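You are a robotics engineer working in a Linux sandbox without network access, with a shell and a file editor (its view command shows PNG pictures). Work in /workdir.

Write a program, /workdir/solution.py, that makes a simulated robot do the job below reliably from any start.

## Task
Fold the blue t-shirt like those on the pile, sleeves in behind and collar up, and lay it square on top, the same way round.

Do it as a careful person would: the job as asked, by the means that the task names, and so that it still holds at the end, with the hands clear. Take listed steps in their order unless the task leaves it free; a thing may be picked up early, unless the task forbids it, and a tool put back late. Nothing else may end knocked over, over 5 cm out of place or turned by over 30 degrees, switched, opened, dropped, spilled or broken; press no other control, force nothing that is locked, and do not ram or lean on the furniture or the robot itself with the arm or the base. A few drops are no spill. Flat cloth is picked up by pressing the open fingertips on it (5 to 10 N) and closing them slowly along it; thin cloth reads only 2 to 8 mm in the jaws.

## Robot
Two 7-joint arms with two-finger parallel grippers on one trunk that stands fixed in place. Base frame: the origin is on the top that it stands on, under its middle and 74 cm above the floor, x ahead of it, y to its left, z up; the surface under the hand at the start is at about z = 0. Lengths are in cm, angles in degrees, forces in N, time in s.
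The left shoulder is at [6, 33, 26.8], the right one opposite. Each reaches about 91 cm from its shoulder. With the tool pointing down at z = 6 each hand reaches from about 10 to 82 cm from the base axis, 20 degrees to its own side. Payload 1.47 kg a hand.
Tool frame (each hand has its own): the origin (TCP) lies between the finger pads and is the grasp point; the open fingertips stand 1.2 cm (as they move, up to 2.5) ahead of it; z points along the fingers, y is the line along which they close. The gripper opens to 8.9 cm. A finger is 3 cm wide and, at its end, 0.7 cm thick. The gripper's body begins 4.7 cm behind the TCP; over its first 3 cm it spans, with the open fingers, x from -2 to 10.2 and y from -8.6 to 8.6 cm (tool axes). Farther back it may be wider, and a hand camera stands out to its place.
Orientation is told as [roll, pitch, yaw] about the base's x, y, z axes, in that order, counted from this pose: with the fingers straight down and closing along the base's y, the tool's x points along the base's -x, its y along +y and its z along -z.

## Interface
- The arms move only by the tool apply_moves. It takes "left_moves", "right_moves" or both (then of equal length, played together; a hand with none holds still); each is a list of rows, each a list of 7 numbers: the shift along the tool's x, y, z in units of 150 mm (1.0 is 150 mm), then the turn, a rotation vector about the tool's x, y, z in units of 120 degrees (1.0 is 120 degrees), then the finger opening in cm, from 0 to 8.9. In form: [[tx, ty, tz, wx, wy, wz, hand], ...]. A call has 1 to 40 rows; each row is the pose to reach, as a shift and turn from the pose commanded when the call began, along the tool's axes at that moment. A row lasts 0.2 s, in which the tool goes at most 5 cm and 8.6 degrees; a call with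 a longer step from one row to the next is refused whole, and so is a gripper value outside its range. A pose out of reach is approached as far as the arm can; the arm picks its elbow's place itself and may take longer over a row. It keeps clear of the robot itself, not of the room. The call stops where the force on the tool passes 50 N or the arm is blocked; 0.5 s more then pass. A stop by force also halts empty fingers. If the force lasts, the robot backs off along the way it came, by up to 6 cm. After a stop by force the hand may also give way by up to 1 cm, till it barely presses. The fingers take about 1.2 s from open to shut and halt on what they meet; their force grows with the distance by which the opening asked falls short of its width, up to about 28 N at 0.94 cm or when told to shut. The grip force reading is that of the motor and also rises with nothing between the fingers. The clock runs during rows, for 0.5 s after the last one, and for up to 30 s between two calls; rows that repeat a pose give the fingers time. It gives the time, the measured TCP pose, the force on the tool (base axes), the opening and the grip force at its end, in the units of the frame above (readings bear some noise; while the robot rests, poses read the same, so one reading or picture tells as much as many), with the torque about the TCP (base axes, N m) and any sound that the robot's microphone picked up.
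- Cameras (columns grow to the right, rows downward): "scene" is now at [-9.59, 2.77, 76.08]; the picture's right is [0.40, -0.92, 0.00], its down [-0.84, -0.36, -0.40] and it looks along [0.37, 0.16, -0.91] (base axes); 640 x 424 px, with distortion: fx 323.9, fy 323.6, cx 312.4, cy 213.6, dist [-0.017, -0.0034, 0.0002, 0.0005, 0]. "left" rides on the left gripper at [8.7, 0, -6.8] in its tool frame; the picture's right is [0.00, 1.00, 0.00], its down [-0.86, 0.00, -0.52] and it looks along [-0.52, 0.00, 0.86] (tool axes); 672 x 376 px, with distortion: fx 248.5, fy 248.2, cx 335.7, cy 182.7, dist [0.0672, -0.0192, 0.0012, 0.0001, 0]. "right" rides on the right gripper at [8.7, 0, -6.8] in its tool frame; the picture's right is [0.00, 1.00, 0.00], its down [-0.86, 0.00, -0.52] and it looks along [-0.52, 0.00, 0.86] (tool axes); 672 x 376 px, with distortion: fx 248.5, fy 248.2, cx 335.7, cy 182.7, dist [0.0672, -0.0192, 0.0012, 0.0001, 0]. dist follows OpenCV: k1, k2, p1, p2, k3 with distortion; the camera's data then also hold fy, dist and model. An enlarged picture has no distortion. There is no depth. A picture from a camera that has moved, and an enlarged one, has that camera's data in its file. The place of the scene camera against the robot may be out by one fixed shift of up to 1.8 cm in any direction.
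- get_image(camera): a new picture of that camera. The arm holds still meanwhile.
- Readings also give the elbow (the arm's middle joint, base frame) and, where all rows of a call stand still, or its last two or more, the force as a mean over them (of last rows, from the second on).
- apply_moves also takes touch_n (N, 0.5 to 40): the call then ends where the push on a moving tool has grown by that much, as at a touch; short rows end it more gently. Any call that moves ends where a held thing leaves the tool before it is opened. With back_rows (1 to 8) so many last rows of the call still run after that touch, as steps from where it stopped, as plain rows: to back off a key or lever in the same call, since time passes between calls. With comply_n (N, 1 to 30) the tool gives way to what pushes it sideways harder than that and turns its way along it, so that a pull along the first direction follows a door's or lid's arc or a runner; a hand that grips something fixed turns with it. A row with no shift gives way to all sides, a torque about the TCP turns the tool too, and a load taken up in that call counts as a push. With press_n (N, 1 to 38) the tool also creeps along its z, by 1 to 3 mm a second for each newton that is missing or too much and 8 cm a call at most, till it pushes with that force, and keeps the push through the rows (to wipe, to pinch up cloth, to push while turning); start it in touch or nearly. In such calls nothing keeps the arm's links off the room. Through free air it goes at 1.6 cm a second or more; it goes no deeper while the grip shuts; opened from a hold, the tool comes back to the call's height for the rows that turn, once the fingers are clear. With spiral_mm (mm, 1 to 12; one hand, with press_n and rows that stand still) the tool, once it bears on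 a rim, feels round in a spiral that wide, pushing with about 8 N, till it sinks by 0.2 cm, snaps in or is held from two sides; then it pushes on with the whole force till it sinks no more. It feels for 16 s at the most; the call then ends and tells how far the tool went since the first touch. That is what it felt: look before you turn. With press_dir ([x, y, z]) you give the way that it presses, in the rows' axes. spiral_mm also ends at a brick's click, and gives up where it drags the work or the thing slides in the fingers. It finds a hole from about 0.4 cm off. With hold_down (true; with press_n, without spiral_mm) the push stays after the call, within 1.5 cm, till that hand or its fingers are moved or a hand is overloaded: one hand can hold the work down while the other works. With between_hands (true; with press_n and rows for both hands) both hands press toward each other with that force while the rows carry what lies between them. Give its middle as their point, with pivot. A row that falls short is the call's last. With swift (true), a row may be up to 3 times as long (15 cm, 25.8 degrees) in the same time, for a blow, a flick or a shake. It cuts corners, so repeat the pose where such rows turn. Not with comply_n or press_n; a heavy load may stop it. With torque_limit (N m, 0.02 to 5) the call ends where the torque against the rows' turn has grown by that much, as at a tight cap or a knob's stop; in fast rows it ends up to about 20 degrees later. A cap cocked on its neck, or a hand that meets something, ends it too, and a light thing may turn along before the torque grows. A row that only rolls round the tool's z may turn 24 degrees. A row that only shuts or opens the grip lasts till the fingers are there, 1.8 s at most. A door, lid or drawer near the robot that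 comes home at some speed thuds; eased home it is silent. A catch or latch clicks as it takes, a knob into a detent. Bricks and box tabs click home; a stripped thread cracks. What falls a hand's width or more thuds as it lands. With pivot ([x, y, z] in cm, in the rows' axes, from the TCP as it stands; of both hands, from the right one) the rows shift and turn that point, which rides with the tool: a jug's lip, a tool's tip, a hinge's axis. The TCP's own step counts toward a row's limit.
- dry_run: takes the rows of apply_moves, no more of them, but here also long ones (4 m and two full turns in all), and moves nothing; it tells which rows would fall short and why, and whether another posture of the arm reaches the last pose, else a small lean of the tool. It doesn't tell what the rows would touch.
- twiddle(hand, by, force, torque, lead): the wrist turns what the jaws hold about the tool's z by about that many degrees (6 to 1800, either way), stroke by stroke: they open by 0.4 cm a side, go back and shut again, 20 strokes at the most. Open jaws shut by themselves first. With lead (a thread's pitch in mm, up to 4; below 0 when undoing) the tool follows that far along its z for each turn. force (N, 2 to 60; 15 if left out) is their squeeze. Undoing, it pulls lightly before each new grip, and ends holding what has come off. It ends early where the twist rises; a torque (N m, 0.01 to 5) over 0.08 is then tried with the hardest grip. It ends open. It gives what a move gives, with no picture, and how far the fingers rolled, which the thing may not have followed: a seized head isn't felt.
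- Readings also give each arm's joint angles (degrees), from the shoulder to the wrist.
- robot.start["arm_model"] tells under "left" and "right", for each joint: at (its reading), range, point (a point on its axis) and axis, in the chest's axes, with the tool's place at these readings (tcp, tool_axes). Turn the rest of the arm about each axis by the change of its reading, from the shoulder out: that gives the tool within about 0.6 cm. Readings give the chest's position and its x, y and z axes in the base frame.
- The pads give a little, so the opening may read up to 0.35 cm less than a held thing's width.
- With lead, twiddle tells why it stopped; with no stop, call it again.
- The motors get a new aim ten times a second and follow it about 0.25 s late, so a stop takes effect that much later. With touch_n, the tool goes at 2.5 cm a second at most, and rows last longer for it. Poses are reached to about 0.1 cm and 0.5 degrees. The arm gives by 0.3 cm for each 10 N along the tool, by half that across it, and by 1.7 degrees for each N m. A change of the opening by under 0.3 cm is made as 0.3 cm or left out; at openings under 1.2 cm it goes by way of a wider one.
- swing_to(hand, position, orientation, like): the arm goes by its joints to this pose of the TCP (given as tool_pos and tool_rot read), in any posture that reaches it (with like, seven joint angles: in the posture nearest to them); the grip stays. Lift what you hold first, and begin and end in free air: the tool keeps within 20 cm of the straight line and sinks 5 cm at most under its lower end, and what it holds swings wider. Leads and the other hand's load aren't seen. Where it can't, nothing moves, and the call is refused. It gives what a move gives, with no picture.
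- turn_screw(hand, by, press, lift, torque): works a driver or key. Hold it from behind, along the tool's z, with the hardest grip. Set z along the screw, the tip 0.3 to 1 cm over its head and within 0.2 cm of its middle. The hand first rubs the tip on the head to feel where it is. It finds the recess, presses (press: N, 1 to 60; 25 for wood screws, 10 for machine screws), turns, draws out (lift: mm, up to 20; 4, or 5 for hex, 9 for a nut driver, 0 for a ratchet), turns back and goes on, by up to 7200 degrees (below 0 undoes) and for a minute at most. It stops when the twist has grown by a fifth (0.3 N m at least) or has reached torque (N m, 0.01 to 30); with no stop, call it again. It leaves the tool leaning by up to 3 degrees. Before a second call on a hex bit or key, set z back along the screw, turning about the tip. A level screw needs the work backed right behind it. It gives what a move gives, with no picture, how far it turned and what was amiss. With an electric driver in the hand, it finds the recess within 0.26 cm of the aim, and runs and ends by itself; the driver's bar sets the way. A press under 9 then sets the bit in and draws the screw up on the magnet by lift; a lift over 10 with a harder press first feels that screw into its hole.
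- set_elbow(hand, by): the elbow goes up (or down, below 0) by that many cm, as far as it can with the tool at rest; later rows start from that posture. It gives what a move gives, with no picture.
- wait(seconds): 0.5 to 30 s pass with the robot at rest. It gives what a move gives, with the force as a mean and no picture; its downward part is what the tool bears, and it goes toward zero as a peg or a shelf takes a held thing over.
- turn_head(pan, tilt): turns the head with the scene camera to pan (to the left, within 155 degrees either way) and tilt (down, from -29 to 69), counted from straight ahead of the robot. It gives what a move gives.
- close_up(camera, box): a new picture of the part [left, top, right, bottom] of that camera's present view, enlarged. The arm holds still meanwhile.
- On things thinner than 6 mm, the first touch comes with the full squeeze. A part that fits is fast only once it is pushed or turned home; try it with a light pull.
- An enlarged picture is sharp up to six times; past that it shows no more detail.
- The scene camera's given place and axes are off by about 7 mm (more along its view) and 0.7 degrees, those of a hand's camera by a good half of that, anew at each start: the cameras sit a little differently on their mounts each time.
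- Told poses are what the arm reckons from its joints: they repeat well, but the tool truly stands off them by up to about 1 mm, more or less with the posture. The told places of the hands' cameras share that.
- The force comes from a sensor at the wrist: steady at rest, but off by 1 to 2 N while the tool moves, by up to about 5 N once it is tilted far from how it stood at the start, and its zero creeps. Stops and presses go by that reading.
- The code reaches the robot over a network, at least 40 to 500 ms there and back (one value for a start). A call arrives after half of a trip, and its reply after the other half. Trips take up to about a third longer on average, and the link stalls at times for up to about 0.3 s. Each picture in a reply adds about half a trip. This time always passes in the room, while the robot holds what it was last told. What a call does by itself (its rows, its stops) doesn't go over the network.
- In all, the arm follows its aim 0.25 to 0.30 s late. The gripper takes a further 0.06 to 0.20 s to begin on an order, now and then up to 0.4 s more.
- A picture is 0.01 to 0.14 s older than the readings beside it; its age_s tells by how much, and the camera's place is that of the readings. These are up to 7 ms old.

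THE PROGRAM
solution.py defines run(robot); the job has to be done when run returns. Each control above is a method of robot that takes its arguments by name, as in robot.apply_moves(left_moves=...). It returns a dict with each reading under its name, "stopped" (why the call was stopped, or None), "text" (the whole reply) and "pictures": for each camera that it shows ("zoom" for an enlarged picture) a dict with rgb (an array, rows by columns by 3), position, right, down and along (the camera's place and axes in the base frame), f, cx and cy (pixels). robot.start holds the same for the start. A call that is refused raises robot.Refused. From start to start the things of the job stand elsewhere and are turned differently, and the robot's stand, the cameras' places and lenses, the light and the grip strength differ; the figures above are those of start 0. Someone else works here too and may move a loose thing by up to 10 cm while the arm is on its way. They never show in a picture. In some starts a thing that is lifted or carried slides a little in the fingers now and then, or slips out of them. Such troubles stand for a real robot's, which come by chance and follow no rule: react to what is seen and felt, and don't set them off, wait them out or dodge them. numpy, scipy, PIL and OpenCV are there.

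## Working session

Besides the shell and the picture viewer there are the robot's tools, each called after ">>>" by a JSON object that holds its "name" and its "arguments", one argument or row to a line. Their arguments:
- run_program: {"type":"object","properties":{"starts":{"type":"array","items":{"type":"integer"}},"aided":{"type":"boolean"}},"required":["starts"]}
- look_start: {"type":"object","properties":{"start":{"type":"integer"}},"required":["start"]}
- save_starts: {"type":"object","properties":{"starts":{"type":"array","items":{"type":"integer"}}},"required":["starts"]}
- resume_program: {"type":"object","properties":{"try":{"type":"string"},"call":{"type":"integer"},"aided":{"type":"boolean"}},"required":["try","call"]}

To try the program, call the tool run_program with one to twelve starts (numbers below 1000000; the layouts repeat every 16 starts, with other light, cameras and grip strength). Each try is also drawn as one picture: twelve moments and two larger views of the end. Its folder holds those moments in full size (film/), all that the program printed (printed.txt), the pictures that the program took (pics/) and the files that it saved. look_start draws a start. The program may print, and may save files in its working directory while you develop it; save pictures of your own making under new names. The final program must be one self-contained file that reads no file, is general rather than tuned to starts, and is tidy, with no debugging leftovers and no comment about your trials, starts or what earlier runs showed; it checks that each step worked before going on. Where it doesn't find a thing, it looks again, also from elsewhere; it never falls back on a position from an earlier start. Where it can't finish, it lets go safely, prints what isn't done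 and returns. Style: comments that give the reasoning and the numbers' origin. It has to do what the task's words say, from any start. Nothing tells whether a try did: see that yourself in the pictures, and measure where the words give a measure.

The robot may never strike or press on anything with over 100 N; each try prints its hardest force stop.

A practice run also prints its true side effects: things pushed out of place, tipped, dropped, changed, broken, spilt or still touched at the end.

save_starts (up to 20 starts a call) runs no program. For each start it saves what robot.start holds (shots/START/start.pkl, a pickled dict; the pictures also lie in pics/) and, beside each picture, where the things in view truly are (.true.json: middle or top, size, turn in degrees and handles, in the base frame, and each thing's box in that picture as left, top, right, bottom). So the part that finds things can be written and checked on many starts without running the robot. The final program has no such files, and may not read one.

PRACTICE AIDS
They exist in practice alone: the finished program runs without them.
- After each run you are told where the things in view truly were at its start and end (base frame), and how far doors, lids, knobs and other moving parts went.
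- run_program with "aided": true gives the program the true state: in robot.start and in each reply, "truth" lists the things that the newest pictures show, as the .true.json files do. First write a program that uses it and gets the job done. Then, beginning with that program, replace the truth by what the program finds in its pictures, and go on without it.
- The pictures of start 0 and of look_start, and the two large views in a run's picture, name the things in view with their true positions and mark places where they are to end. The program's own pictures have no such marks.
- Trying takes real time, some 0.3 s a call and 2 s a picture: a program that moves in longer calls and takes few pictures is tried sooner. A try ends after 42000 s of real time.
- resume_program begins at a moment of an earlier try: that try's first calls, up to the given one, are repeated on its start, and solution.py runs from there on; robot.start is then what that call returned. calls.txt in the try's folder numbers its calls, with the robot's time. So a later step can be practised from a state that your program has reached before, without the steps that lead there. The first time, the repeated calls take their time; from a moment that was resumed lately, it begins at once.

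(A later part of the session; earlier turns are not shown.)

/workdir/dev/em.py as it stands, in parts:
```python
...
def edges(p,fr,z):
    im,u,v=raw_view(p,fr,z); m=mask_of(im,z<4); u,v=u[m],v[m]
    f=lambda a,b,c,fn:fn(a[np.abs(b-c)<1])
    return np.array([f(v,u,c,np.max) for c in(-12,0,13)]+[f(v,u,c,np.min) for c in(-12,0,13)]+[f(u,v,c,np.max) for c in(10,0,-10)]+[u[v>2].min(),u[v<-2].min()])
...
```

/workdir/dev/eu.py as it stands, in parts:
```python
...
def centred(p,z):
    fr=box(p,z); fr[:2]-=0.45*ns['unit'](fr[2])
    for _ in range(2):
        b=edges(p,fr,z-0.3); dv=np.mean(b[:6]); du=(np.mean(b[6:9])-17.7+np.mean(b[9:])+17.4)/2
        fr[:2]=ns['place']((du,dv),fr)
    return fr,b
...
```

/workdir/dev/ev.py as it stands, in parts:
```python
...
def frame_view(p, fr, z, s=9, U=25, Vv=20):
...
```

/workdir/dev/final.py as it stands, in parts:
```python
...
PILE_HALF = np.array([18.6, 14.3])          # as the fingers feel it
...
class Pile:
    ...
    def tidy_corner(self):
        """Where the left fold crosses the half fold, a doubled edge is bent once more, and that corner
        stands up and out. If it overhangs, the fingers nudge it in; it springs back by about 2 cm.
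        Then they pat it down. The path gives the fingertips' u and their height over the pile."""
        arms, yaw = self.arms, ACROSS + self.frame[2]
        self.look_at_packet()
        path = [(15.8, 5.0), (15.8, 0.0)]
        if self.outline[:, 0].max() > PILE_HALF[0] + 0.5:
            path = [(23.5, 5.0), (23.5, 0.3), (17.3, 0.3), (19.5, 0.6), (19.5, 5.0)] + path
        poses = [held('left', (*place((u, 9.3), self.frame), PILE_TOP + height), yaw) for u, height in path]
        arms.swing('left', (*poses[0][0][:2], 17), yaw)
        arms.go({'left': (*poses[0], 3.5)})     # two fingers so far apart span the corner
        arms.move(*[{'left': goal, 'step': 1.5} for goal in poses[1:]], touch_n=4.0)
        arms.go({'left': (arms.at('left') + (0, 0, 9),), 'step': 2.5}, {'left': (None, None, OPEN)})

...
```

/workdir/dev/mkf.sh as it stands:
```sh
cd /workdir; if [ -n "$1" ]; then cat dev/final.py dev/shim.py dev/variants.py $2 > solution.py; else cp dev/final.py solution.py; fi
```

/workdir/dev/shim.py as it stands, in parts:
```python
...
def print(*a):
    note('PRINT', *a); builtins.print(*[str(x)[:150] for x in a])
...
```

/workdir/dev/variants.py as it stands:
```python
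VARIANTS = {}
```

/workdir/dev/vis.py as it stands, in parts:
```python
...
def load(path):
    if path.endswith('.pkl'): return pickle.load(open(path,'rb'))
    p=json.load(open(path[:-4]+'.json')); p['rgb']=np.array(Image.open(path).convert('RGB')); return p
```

```bash
cd /workdir && cp dev/final.py dev/final_072.py && python3 - <<'E'
p='dev/final.py'
s=open(p).read()
a="""        if self.outline[:, 0].max() > PILE_HALF[0] + 0.5:
            path = [(23.5, 5.0), (23.5, 0.3), (17.3, 0.3), (19.5, 0.6), (19.5, 5.0)] + path
"""
b="""        if self.outline[:, 0].max() > PILE_HALF[0] + 1.0:   # the 1.5 allowed, less the camera's error
            path = [(23.5, 5.0), (23.5, 0.3), (17.6, 0.3), (19.5, 0.6), (19.5, 5.0)] + path
"""
assert a in s
open(p,'w').write(s.replace(a,b))
E
sh dev/mkf.sh; md5sum solution.py dev/final.py; python3 -m py_compile solution.py && awk 'length>120' solution.py | wc -l; grep -n "open(\|truth\|import " solution.py
```

```text
a25432fce1c63743807fe6d72490009b  solution.py
a25432fce1c63743807fe6d72490009b  dev/final.py
0
21:from itertools import zip_longest
23:import cv2
24:import numpy as np
25:from scipy import ndimage, optimize
26:from scipy.spatial.transform import Rotation
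```

>>> {"name": "run_program", "arguments": {
  "starts": [225,226,227,228,229,230,231,232,233,234,235,236]
}}

```text
start 225: the program ran to its end; ended at 215 s after 97 calls; force stops 0; side effects: none; picture: runs/073_start225/film.png
truly, at the start (base frame, cm): blue t-shirt middle [27.6, -5.7, 0.8], its own corners (two of the hem, then the upper outer ends) [[46.4, -23.9, 1.6], [39.9, 11.5, 1.6], [10.1, 18.8, 0.3], [20.5, -20.8, 0.9]], the middle of its top edge [10.0, -12.7, 0.6], 55% lying open
truly, at the end (base frame, cm): blue t-shirt middle [22.1, 57.4, 4.9], its own corners (two of the hem, then the upper outer ends) [[8.1, 53.2, 4.2], [11.2, 60.4, 4.4], [12.6, 52.4, 4.0], [17.3, 62.7, 4.9]], the middle of its top edge [3.6, 60.1, 4.1], 30% lying open
The shirt lies folded on the pile.

start 226: the program ran to its end; ended at 207 s after 96 calls; force stops 0; side effects: none; picture: runs/073_start226/film.png
truly, at the start (base frame, cm): blue t-shirt middle [31.8, 4.5, 0.8], its own corners (two of the hem, then the upper outer ends) [[49.5, -14.7, 1.6], [45.1, 21.0, 1.6], [15.7, 30.0, 0.3], [23.8, -10.1, 0.9]], the middle of its top edge [13.8, -1.4, 0.6], 55% lying open; folded blue t-shirt middle [23.0, 59.2, 2.9], turned 85.0 degrees; folded blue t-shirt middle [21.3, 59.6, 0.9], turned 83.0 degrees
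truly, at the end (base frame, cm): blue t-shirt middle [26.1, 58.4, 4.9], its own corners (two of the hem, then the upper outer ends) [[16.5, 53.3, 5.9], [14.0, 61.8, 4.4], [18.0, 52.2, 4.0], [20.1, 63.2, 4.9]], the middle of its top edge [7.5, 59.7, 4.1], 30% lying open
The shirt lies folded on the pile.

start 227: the program ran to its end; ended at 194 s after 80 calls; force stops 0; side effects: none; picture: runs/073_start227/film.png
truly, at the start (base frame, cm): blue t-shirt middle [30.1, -3.5, 0.8], its own corners (two of the hem, then the upper outer ends) [[51.4, -18.8, 1.6], [39.8, 15.4, 1.6], [9.2, 18.2, 0.3], [25.3, -19.4, 0.9]], the middle of its top edge [13.7, -13.0, 0.6], 55% lying open
truly, at the end (base frame, cm): blue t-shirt middle [37.9, 56.4, 5.0], its own corners (two of the hem, then the upper outer ends) [[25.2, 51.3, 4.9], [25.5, 60.2, 4.4], [29.2, 52.0, 4.0], [32.6, 61.9, 4.9]], the middle of its top edge [19.6, 56.1, 4.1], 29% lying open; folded blue t-shirt middle [36.6, 56.0, 2.9], turned 86.0 degrees
The shirt lies folded on the pile.

start 228: the program ran to its end; ended at 192 s after 85 calls; force stops 0; side effects: none; picture: runs/073_start228/film.png
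truly, at the start (base frame, cm): blue t-shirt middle [33.6, 11.5, 0.8], its own corners (two of the hem, then the upper outer ends) [[52.2, -6.9, 1.6], [46.1, 28.6, 1.6], [16.4, 36.3, 0.3], [26.3, -3.4, 0.9]], the middle of its top edge [15.9, 4.8, 0.6], 55% lying open; folded blue t-shirt middle [31.3, 64.1, 2.9], turned 95.0 degrees; folded blue t-shirt middle [29.8, 63.0, 0.9], turned 93.0 degrees
truly, at the end (base frame, cm): blue t-shirt middle [34.0, 64.9, 5.3], its own corners (two of the hem, then the upper outer ends) [[22.5, 58.3, 4.3], [26.8, 63.3, 4.5], [27.6, 57.4, 4.0], [27.9, 69.5, 5.5]], the middle of its top edge [15.1, 62.7, 4.1], 29% lying open
The shirt lies folded on the pile.

start 229: the program ran to its end; ended at 180 s after 81 calls; force stops 0; side effects: none; picture: runs/073_start229/film.png
truly, at the start (base frame, cm): blue t-shirt middle [33.3, 12.5, 0.8], its own corners (two of the hem, then the upper outer ends) [[50.9, -6.9, 1.6], [46.6, 28.9, 1.6], [17.4, 38.1, 0.3], [25.2, -2.1, 0.9]], the middle of its top edge [15.3, 6.6, 0.6], 55% lying open; folded blue t-shirt middle [31.6, 62.3, 2.9], turned 85.0 degrees; folded blue t-shirt middle [29.9, 62.6, 0.9], turned 82.0 degrees
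truly, at the end (base frame, cm): blue t-shirt middle [33.3, 61.7, 5.0], its own corners (two of the hem, then the upper outer ends) [[23.8, 51.3, 5.2], [23.5, 61.4, 4.4], [25.3, 55.2, 4.2], [28.6, 65.0, 4.9]], the middle of its top edge [14.7, 64.3, 4.1], 29% lying open
The shirt lies folded on the pile.

start 230: the program ran to its end; ended at 197 s after 81 calls; force stops 0; side effects: none; picture: runs/073_start230/film.png
truly, at the start (base frame, cm): blue t-shirt middle [35.1, 8.6, 0.8], its own corners (two of the hem, then the upper outer ends) [[53.8, -9.8, 1.6], [47.5, 25.7, 1.6], [17.8, 33.2, 0.3], [27.9, -6.5, 0.9]], the middle of its top edge [17.5, 1.7, 0.6], 55% lying open
truly, at the end (base frame, cm): blue t-shirt middle [39.4, 62.8, 4.9], its own corners (two of the hem, then the upper outer ends) [[25.4, 55.5, 4.1], [30.0, 64.4, 4.4], [32.0, 56.9, 4.0], [33.6, 67.0, 5.4]], the middle of its top edge [20.6, 61.4, 4.1], 30% lying open
The shirt lies folded on the pile.

start 231: the program ran to its end; ended at 226 s after 97 calls; force stops 0; side effects: none; picture: runs/073_start231/film.png
truly, at the start (base frame, cm): blue t-shirt middle [32.0, 0.4, 0.8], its own corners (two of the hem, then the upper outer ends) [[50.0, -18.6, 1.6], [45.0, 17.1, 1.6], [15.6, 25.6, 0.3], [24.3, -14.4, 0.9]], the middle of its top edge [14.2, -5.9, 0.6], 55% lying open; folded blue t-shirt middle [29.6, 58.9, 2.9], turned 74.0 degrees
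truly, at the end (base frame, cm): blue t-shirt middle [31.7, 58.3, 5.0], its own corners (two of the hem, then the upper outer ends) [[20.6, 52.7, 5.6], [21.4, 64.7, 4.6], [22.6, 55.3, 4.2], [27.0, 64.4, 4.9]], the middle of its top edge [13.3, 61.6, 4.1], 30% lying open
The shirt lies folded on the pile.

start 232: the program ran to its end; ended at 222 s after 96 calls; force stops 0; side effects: none; picture: runs/073_start232/film.png
truly, at the start (base frame, cm): blue t-shirt middle [31.7, -3.1, 0.8], its own corners (two of the hem, then the upper outer ends) [[46.4, -24.8, 1.6], [47.3, 11.2, 1.6], [19.6, 24.4, 0.3], [21.7, -16.5, 0.9]], the middle of its top edge [13.1, -6.4, 0.6], 55% lying open
truly, at the end (base frame, cm): blue t-shirt middle [26.7, 59.5, 5.2], its own corners (two of the hem, then the upper outer ends) [[15.8, 49.2, 4.2], [25.8, 59.4, 5.6], [21.0, 48.9, 4.0], [19.5, 61.3, 5.8]], the middle of its top edge [7.3, 54.7, 4.1], 30% lying open
The shirt lies folded on the pile.

start 233: the program ran to its end; ended at 180 s after 81 calls; force stops 0; side effects: none; picture: runs/073_start233/film.png
truly, at the start (base frame, cm): blue t-shirt middle [28.1, -3.6, 0.8], its own corners (two of the hem, then the upper outer ends) [[47.2, -21.6, 1.6], [40.2, 13.8, 1.6], [10.4, 20.7, 0.3], [21.2, -18.7, 0.9]], the middle of its top edge [10.6, -10.8, 0.6], 55% lying open
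truly, at the end (base frame, cm): blue t-shirt middle [36.7, 57.1, 5.0], its own corners (two of the hem, then the upper outer ends) [[24.6, 47.8, 5.2], [26.9, 55.8, 4.3], [29.9, 51.3, 4.4], [30.2, 60.0, 4.9]], the middle of its top edge [18.1, 55.3, 4.1], 30% lying open; folded blue t-shirt middle [34.7, 56.8, 2.9], turned 96.0 degrees
The shirt lies folded on the pile.

start 234: the program ran to its end; ended at 229 s after 96 calls; force stops 0; side effects: none; picture: runs/073_start234/film.png
truly, at the start (base frame, cm): blue t-shirt middle [27.5, -4.9, 0.8], its own corners (two of the hem, then the upper outer ends) [[47.8, -21.4, 1.6], [38.3, 13.4, 1.6], [7.9, 18.0, 0.3], [21.7, -20.5, 0.9]], the middle of its top edge [10.6, -13.4, 0.6], 55% lying open
truly, at the end (base frame, cm): blue t-shirt middle [30.6, 56.8, 5.0], its own corners (two of the hem, then the upper outer ends) [[20.4, 49.5, 4.5], [20.7, 57.3, 4.5], [23.3, 49.1, 4.0], [24.2, 60.6, 5.1]], the middle of its top edge [11.5, 56.4, 4.1], 30% lying open
The shirt lies folded on the pile.

start 235: the program ran to its end; ended at 208 s after 98 calls; force stops 0; side effects: none; picture: runs/073_start235/film.png
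truly, at the start (base frame, cm): blue t-shirt middle [33.7, 19.1, 0.8], its own corners (two of the hem, then the upper outer ends) [[49.0, -2.1, 1.6], [48.8, 33.9, 1.6], [20.8, 46.3, 0.3], [24.1, 5.5, 0.9]], the middle of its top edge [15.2, 15.3, 0.6], 55% lying open
truly, at the end (base frame, cm): blue t-shirt middle [29.2, 75.0, 4.9], its own corners (two of the hem, then the upper outer ends) [[17.0, 71.3, 5.1], [18.0, 81.0, 4.4], [20.1, 71.9, 4.0], [25.2, 81.4, 4.9]], the middle of its top edge [10.7, 77.9, 4.1], 31% lying open
The shirt lies folded on the pile.

start 236: the program ran to its end; ended at 173 s after 80 calls; force stops 0; side effects: none; picture: runs/073_start236/film.png
truly, at the start (base frame, cm): blue t-shirt middle [33.2, 7.9, 0.8], its own corners (two of the hem, then the upper outer ends) [[51.7, -10.5, 1.6], [45.7, 25.0, 1.6], [16.0, 32.7, 0.3], [25.9, -7.0, 0.9]], the middle of its top edge [15.5, 1.2, 0.6], 55% lying open
truly, at the end (base frame, cm): blue t-shirt middle [33.8, 62.1, 4.9], its own corners (two of the hem, then the upper outer ends) [[21.7, 54.9, 4.1], [21.1, 62.6, 4.5], [26.7, 55.2, 4.0], [27.6, 65.7, 5.2]], the middle of its top edge [15.9, 58.9, 4.1], 30% lying open
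The shirt lies folded on the pile.
```

```bash
cd /workdir && rm -f /tmp/m.png /tmp/e.png; python3 dev/eu.py 073; ls -la /tmp/m.png /tmp/e.png; cat dev/eu.py
```

```text
      left n/m/f | right n/m/f | far l/m/r | neck l/r
225 [ 14.5  14.2  13.7 -13.5 -13.5 -14.3  18.2  18.1  17.6 -18.1 -18.2] LxW 36.1 x 27.9 over 0.2 short 1.0 | end 35.7 x 27.8
226 [ 13.6  13.9  13.7 -14.1 -13.8 -14.3  18.2  17.9  17.8 -17.9 -17.5] LxW 35.7 x 27.8 over -0.0 short 1.1 | end 35.5 x 27.8
227 [ 14.3  14.2  13.6 -14.4 -13.7 -13.9  17.3  17.2  17.5 -18.6 -17.7] LxW 35.5 x 28.0 over 0.1 short 1.4 | end 35.7 x 28.1
228 [ 13.6  13.9  13.8 -14.3 -13.6 -13.8  19.2  18.7  17.7 -18.3 -17.3] LxW 36.3 x 27.7 over 0.6 short 1.3 | end 36.3 x 27.6
229 [ 14.5  14.3  13.8 -14.2 -14.3 -14.1  18.7  17.7  16.8 -18.3 -18.4] LxW 36.1 x 28.4 over 0.2 short 1.8 | end 36.1 x 28.3
230 [ 14.7  14.3  13.9 -13.9 -13.8 -14.3  18.9  18.1  17.4 -18.3 -18.1] LxW 36.3 x 28.3 over 0.4 short 1.2 | end 36.3 x 28.3
231 [ 14.7  14.3  14.1 -14.2 -13.6 -13.7  17.8  17.8  17.7 -18.4 -17.8] LxW 35.9 x 28.2 over 0.4 short 0.9 | end 36.0 x 28.2
232 [ 13.6  13.3  12.4 -13.7 -13.6 -14.3  18.7  19.9  18.5 -17.6 -17.9] LxW 36.8 x 27.0 over 1.3 short 1.9 | end 36.2 x 26.8
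233 [ 13.7  13.7  13.2 -13.8 -13.5 -13.8  18.5  17.9  17.4 -17.8 -17.6] LxW 35.7 x 27.3 over -0.1 short 1.2 | end 35.7 x 27.2
234 [ 13.4  13.5  13.2 -13.5 -13.7 -14.1  19.1  18.2  17.8 -17.4 -17.6] LxW 35.9 x 27.1 over 0.5 short 1.2 | end 35.9 x 27.1
235 [ 14.5  14.6  13.9 -14.3 -13.8 -13.9  18.1  18.1  18.2 -18.5 -17.9] LxW 36.3 x 28.4 over 0.3 short 0.7 | end 36.3 x 28.4
236 [ 14.7  14.6  14.4 -14.3 -14.2 -14.3  18.2  18.1  18.4 -18.6 -18.3] LxW 36.6 x 28.8 over 0.4 short 0.5 | end 36.5 x 28.8
mean [ 14.2  14.1  13.6 -14.0 -13.8 -14.1  18.4  18.1  17.7 -18.1 -17.9] 
sd   [0.5 0.4 0.5 0.3 0.2 0.2 0.5 0.6 0.4 0.4 0.3] 
bare [ 14.0  13.6  13.3 -13.8 -13.6 -13.5  17.6  17.7  17.3 -17.3 -17.2]
-rw-r--r-- 1 agent agent 1997322 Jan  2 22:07 /tmp/e.png
-rw-r--r-- 1 agent agent 2036313 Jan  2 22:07 /tmp/m.png
"""eu.py RUN [starts]: unaided runs. Packet edges in the pile's frame, the frame taken from the bare pile's picture from the same camera pose.
/tmp/m.png = packets just laid; /tmp/e.png = after the pile was put back."""
import sys, glob; sys.path.insert(0,'/workdir/dev')
from vis import *
from em import edges
from ev import frame_view
ns={}; exec(open('/workdir/dev/final.py').read(),ns)
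def box(p,z):
    blue=ns['blue_in'](p,z); c=np.array(p['position'][:2])
    f=ns['patches'](blue&(ns['GRID'][...,1]>c[1]-36),neck=1.0); f.sort(key=lambda m:np.linalg.norm(ns['GRID'][m].mean(0)-c))
    return ns['box_around'](f[0])[0]
def centred(p,z):
    fr=box(p,z); fr[:2]-=0.45*ns['unit'](fr[2])
    for _ in range(2):
        b=edges(p,fr,z-0.3); dv=np.mean(b[:6]); du=(np.mean(b[6:9])-17.7+np.mean(b[9:])+17.4)/2
        fr[:2]=ns['place']((du,dv),fr)
    return fr,b
run=sys.argv[1]
ds=[f'runs/{run}_start{s}' for s in sys.argv[2:]] or sorted(glob.glob(f'runs/{run}_start*'),key=lambda d:int(d.split('start')[1]))
np.set_printoptions(precision=1,suppress=True,linewidth=200,floatmode='fixed'); A=[];E=[];Pk=[];B=[]
print('      left n/m/f | right n/m/f | far l/m/r | neck l/r')
for d in ds:
    n=d.split('start')[1]
    try:
        last=sorted(glob.glob(d+'/pics/*_scene.png'))[-1]
        ps=[(f,load(f)) for f in sorted(glob.glob(d+'/pics/*_left.png')) if '/000_' not in f]; ps=[(f,p) for f,p in ps if p['position'][2]>48]
        after=[p for f,p in ps if f>last]; pk=after[int(run>='072')]
        bare=[p for f,p in ps if f<last and np.dot(p['right'],pk['right'])>.9][-1]
        fr,b=centred(bare,3.5); e=edges(pk,fr,5.5); Pk.append(e); B.append(b)
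        home=box(ps[0][1],3.5); end=box(after[-1],5.5); e2=edges(after[-1],end,5.5)
        W=e[:3].mean()-e[3:6].mean(); L=e[6:9].mean()-e[9:].mean()
        W2=e2[:3].mean()-e2[3:6].mean(); L2=e2[6:9].mean()-e2[9:].mean()
        over=max(np.abs(e[:6]).max()-14.3,np.abs(e[6:]).max()-18.6); short=max(14.3-np.abs(e[:6]).min(),18.6-np.abs(e[6:]).min())
        print(n,e,'LxW %.1f x %.1f over %.1f short %.1f | end %.1f x %.1f'%(L,W,over,short,L2,W2))
        for lst,im in ((A,frame_view(pk,fr,5.5)),(E,frame_view(after[-1],end,5.5))):
            cv2.putText(im,n,(5,18),0,.6,(255,255,255),2); lst.append(im)
    except Exception as x: print(n,'no packet',repr(x))
print('mean',np.mean(Pk,0),'\nsd  ',np.std(Pk,0),'\nbare',np.mean(B,0))
for lst,name in ((A,'m'),(E,'e')):
    while len(lst)%4: lst.append(lst[0]*0)
    Image.fromarray(np.vstack([np.hstack(lst[i:i+4]) for i in range(0,len(lst),4)])).save(f'/tmp/{name}.png')
```

View /tmp/m.png

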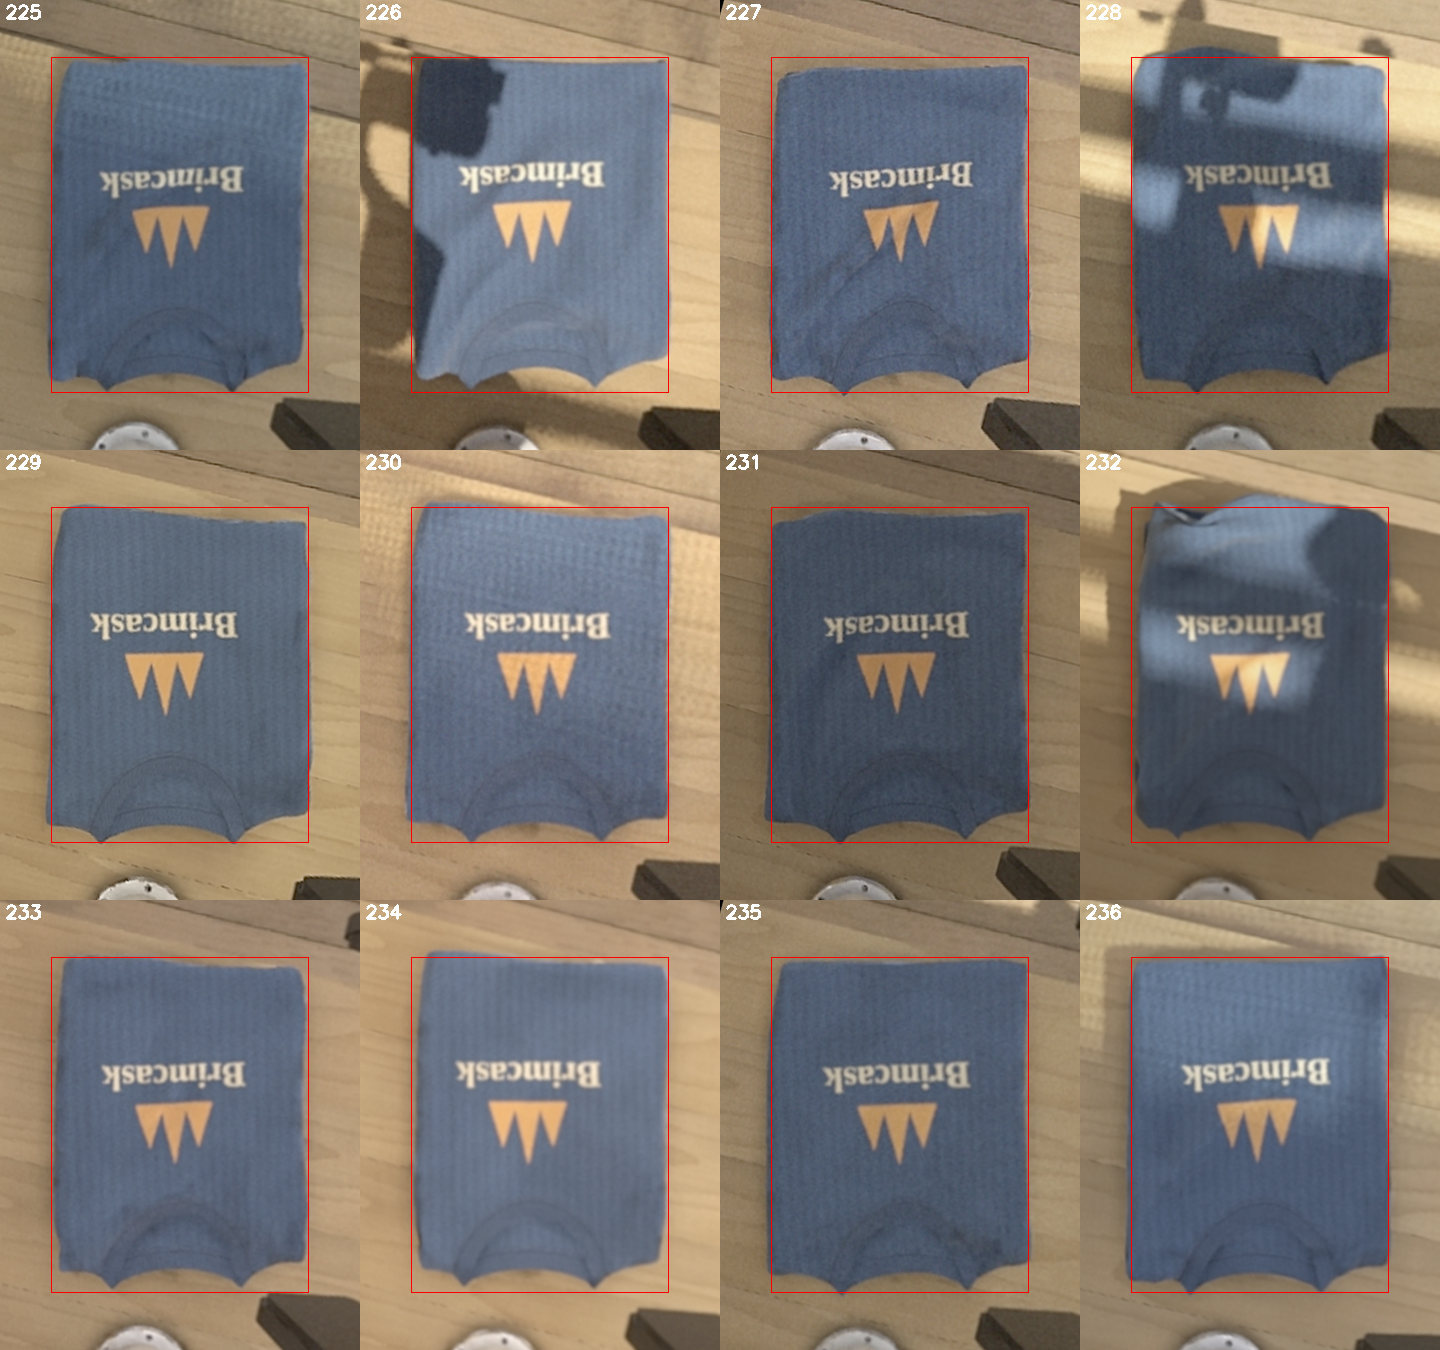

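View /tmp/e.png

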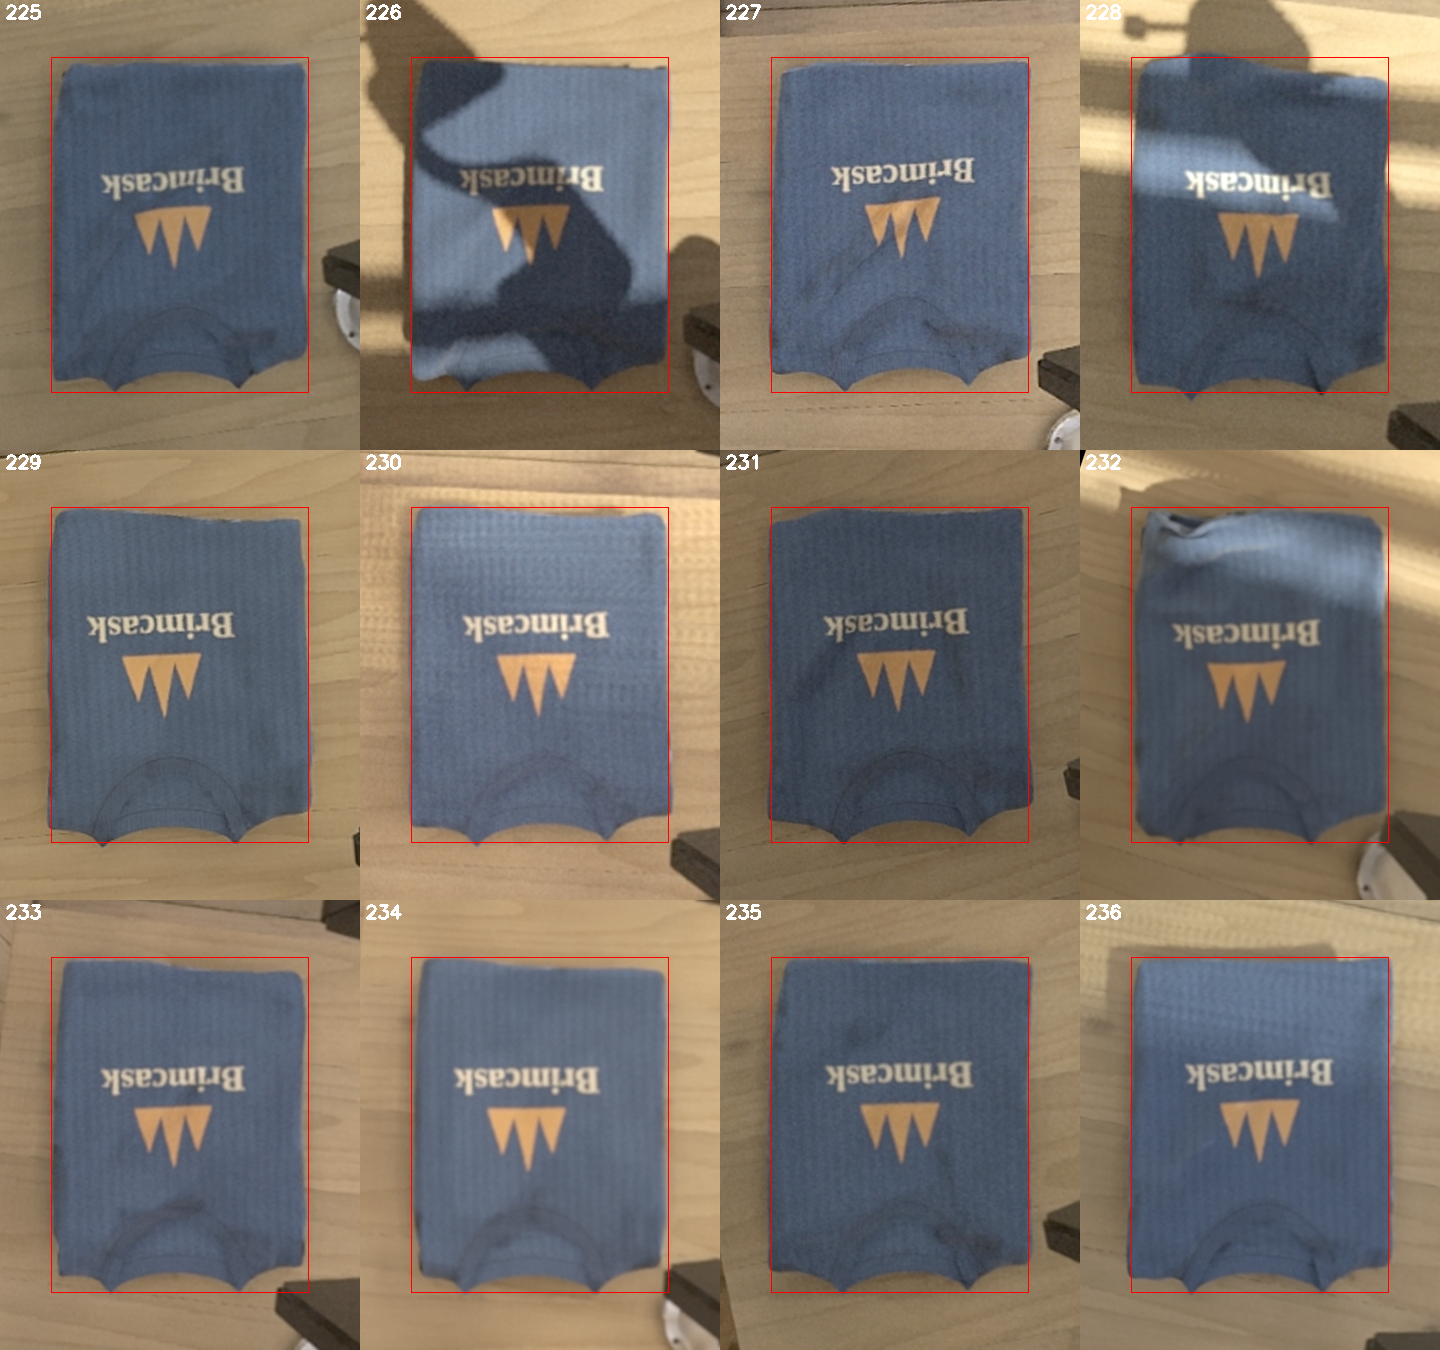

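```bash
cd /workdir && cat > /tmp/ba.py <<'E'
import sys, glob; sys.path.insert(0,'/workdir/dev')
from vis import *
from ev import frame_view
src=open('/workdir/dev/eu.py').read().split("run=sys.argv[1]")[0]; exec(src)
rows=[]
for s in sys.argv[2:]:
    d=f'runs/{sys.argv[1]}_start{s}'
    last=sorted(glob.glob(d+'/pics/*_scene.png'))[-1]
    ps=[(f,load(f)) for f in sorted(glob.glob(d+'/pics/*_left.png')) if '/000_' not in f]; ps=[(f,p) for f,p in ps if p['position'][2]>48]
    after=[p for f,p in ps if f>last]
    bare=[p for f,p in ps if f<last and np.dot(p['right'],after[0]['right'])>.9][-1]
    fr,b=centred(bare,3.5)
    ims=[frame_view(bare,fr,3.5),frame_view(after[0],fr,5.5),frame_view(after[1],fr,5.5)]
    print(s,edges(after[0],fr,5.5).round(1),edges(after[1],fr,5.5).round(1))
    cv2.putText(ims[0],s,(5,18),0,.6,(255,255,255),2); rows.append(np.hstack(ims))
Image.fromarray(np.vstack(rows)).save('/tmp/m.png')
E
rm -f /tmp/m.png; python3 /tmp/ba.py 073 232 228 227; cat runs/073_start232/calls.txt | cut -c1-110 | tail -60
```

```text
232 [ 13.6  13.3  12.4 -13.6 -13.5 -14.2  20.2  20.8  18.6 -17.6 -17.9] [ 13.6  13.3  12.4 -13.7 -13.6 -14.3  18.7  19.9  18.5 -17.6 -17.9]
228 [ 13.5  13.9  13.6 -14.3 -13.7 -13.9  19.7  18.7  17.5 -18.4 -17.3] [ 13.6  13.9  13.8 -14.3 -13.6 -13.8  19.2  18.7  17.7 -18.3 -17.3]
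227 [ 14.2  14.1  13.6 -14.4 -13.8 -14.1  17.4  17.3  17.5 -18.5 -17.8] [ 14.3  14.2  13.6 -14.4 -13.7 -13.9  17.3  17.2  17.5 -18.6 -17.7]
37 82.3 s apply_moves
38 85.0 s apply_moves
39 85.9 s apply_moves
40 87.4 s apply_moves
41 90.4 s swing_to
42 90.6 s get_image
43 95.4 s swing_to
44 96.6 s apply_moves
45 100.5 s apply_moves
46 104.8 s apply_moves
47 105.7 s apply_moves
48 107.2 s apply_moves
49 112.1 s swing_to
50 112.2 s get_image
51 116.9 s swing_to
52 117.1 s get_image
53 122.7 s apply_moves
54 123.9 s swing_to
55 124.0 s get_image
56 124.3 s get_image
57 124.5 s get_image
58 127.9 s apply_moves
59 129.4 s apply_moves
60 129.7 s get_image
61 130.9 s apply_moves
62 132.9 s apply_moves
63 138.5 s apply_moves
64 138.7 s get_image
65 145.1 s apply_moves
66 148.5 s apply_moves
67 151.0 s apply_moves
68 154.9 s apply_moves
69 158.5 s apply_moves
70 160.2 s swing_to
71 161.4 s swing_to
72 161.5 s get_image
73 164.4 s swing_to
74 165.5 s apply_moves
75 176.3 s apply_moves
76 178.8 s apply_moves
77 181.6 s swing_to
78 181.7 s get_image
79 185.4 s swing_to
80 186.5 s apply_moves
81 190.4 s apply_moves
82 194.7 s apply_moves
83 195.5 s apply_moves
84 197.0 s apply_moves
85 200.7 s swing_to
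86 200.9 s get_image
87 204.1 s swing_to
88 205.2 s apply_moves
89 209.1 s apply_moves
90 211.8 s apply_moves
91 213.4 s apply_moves
92 215.7 s apply_moves
93 218.1 s swing_to
94 218.3 s get_image
95 220.7 s apply_moves
96 222.3 s swing_to
```

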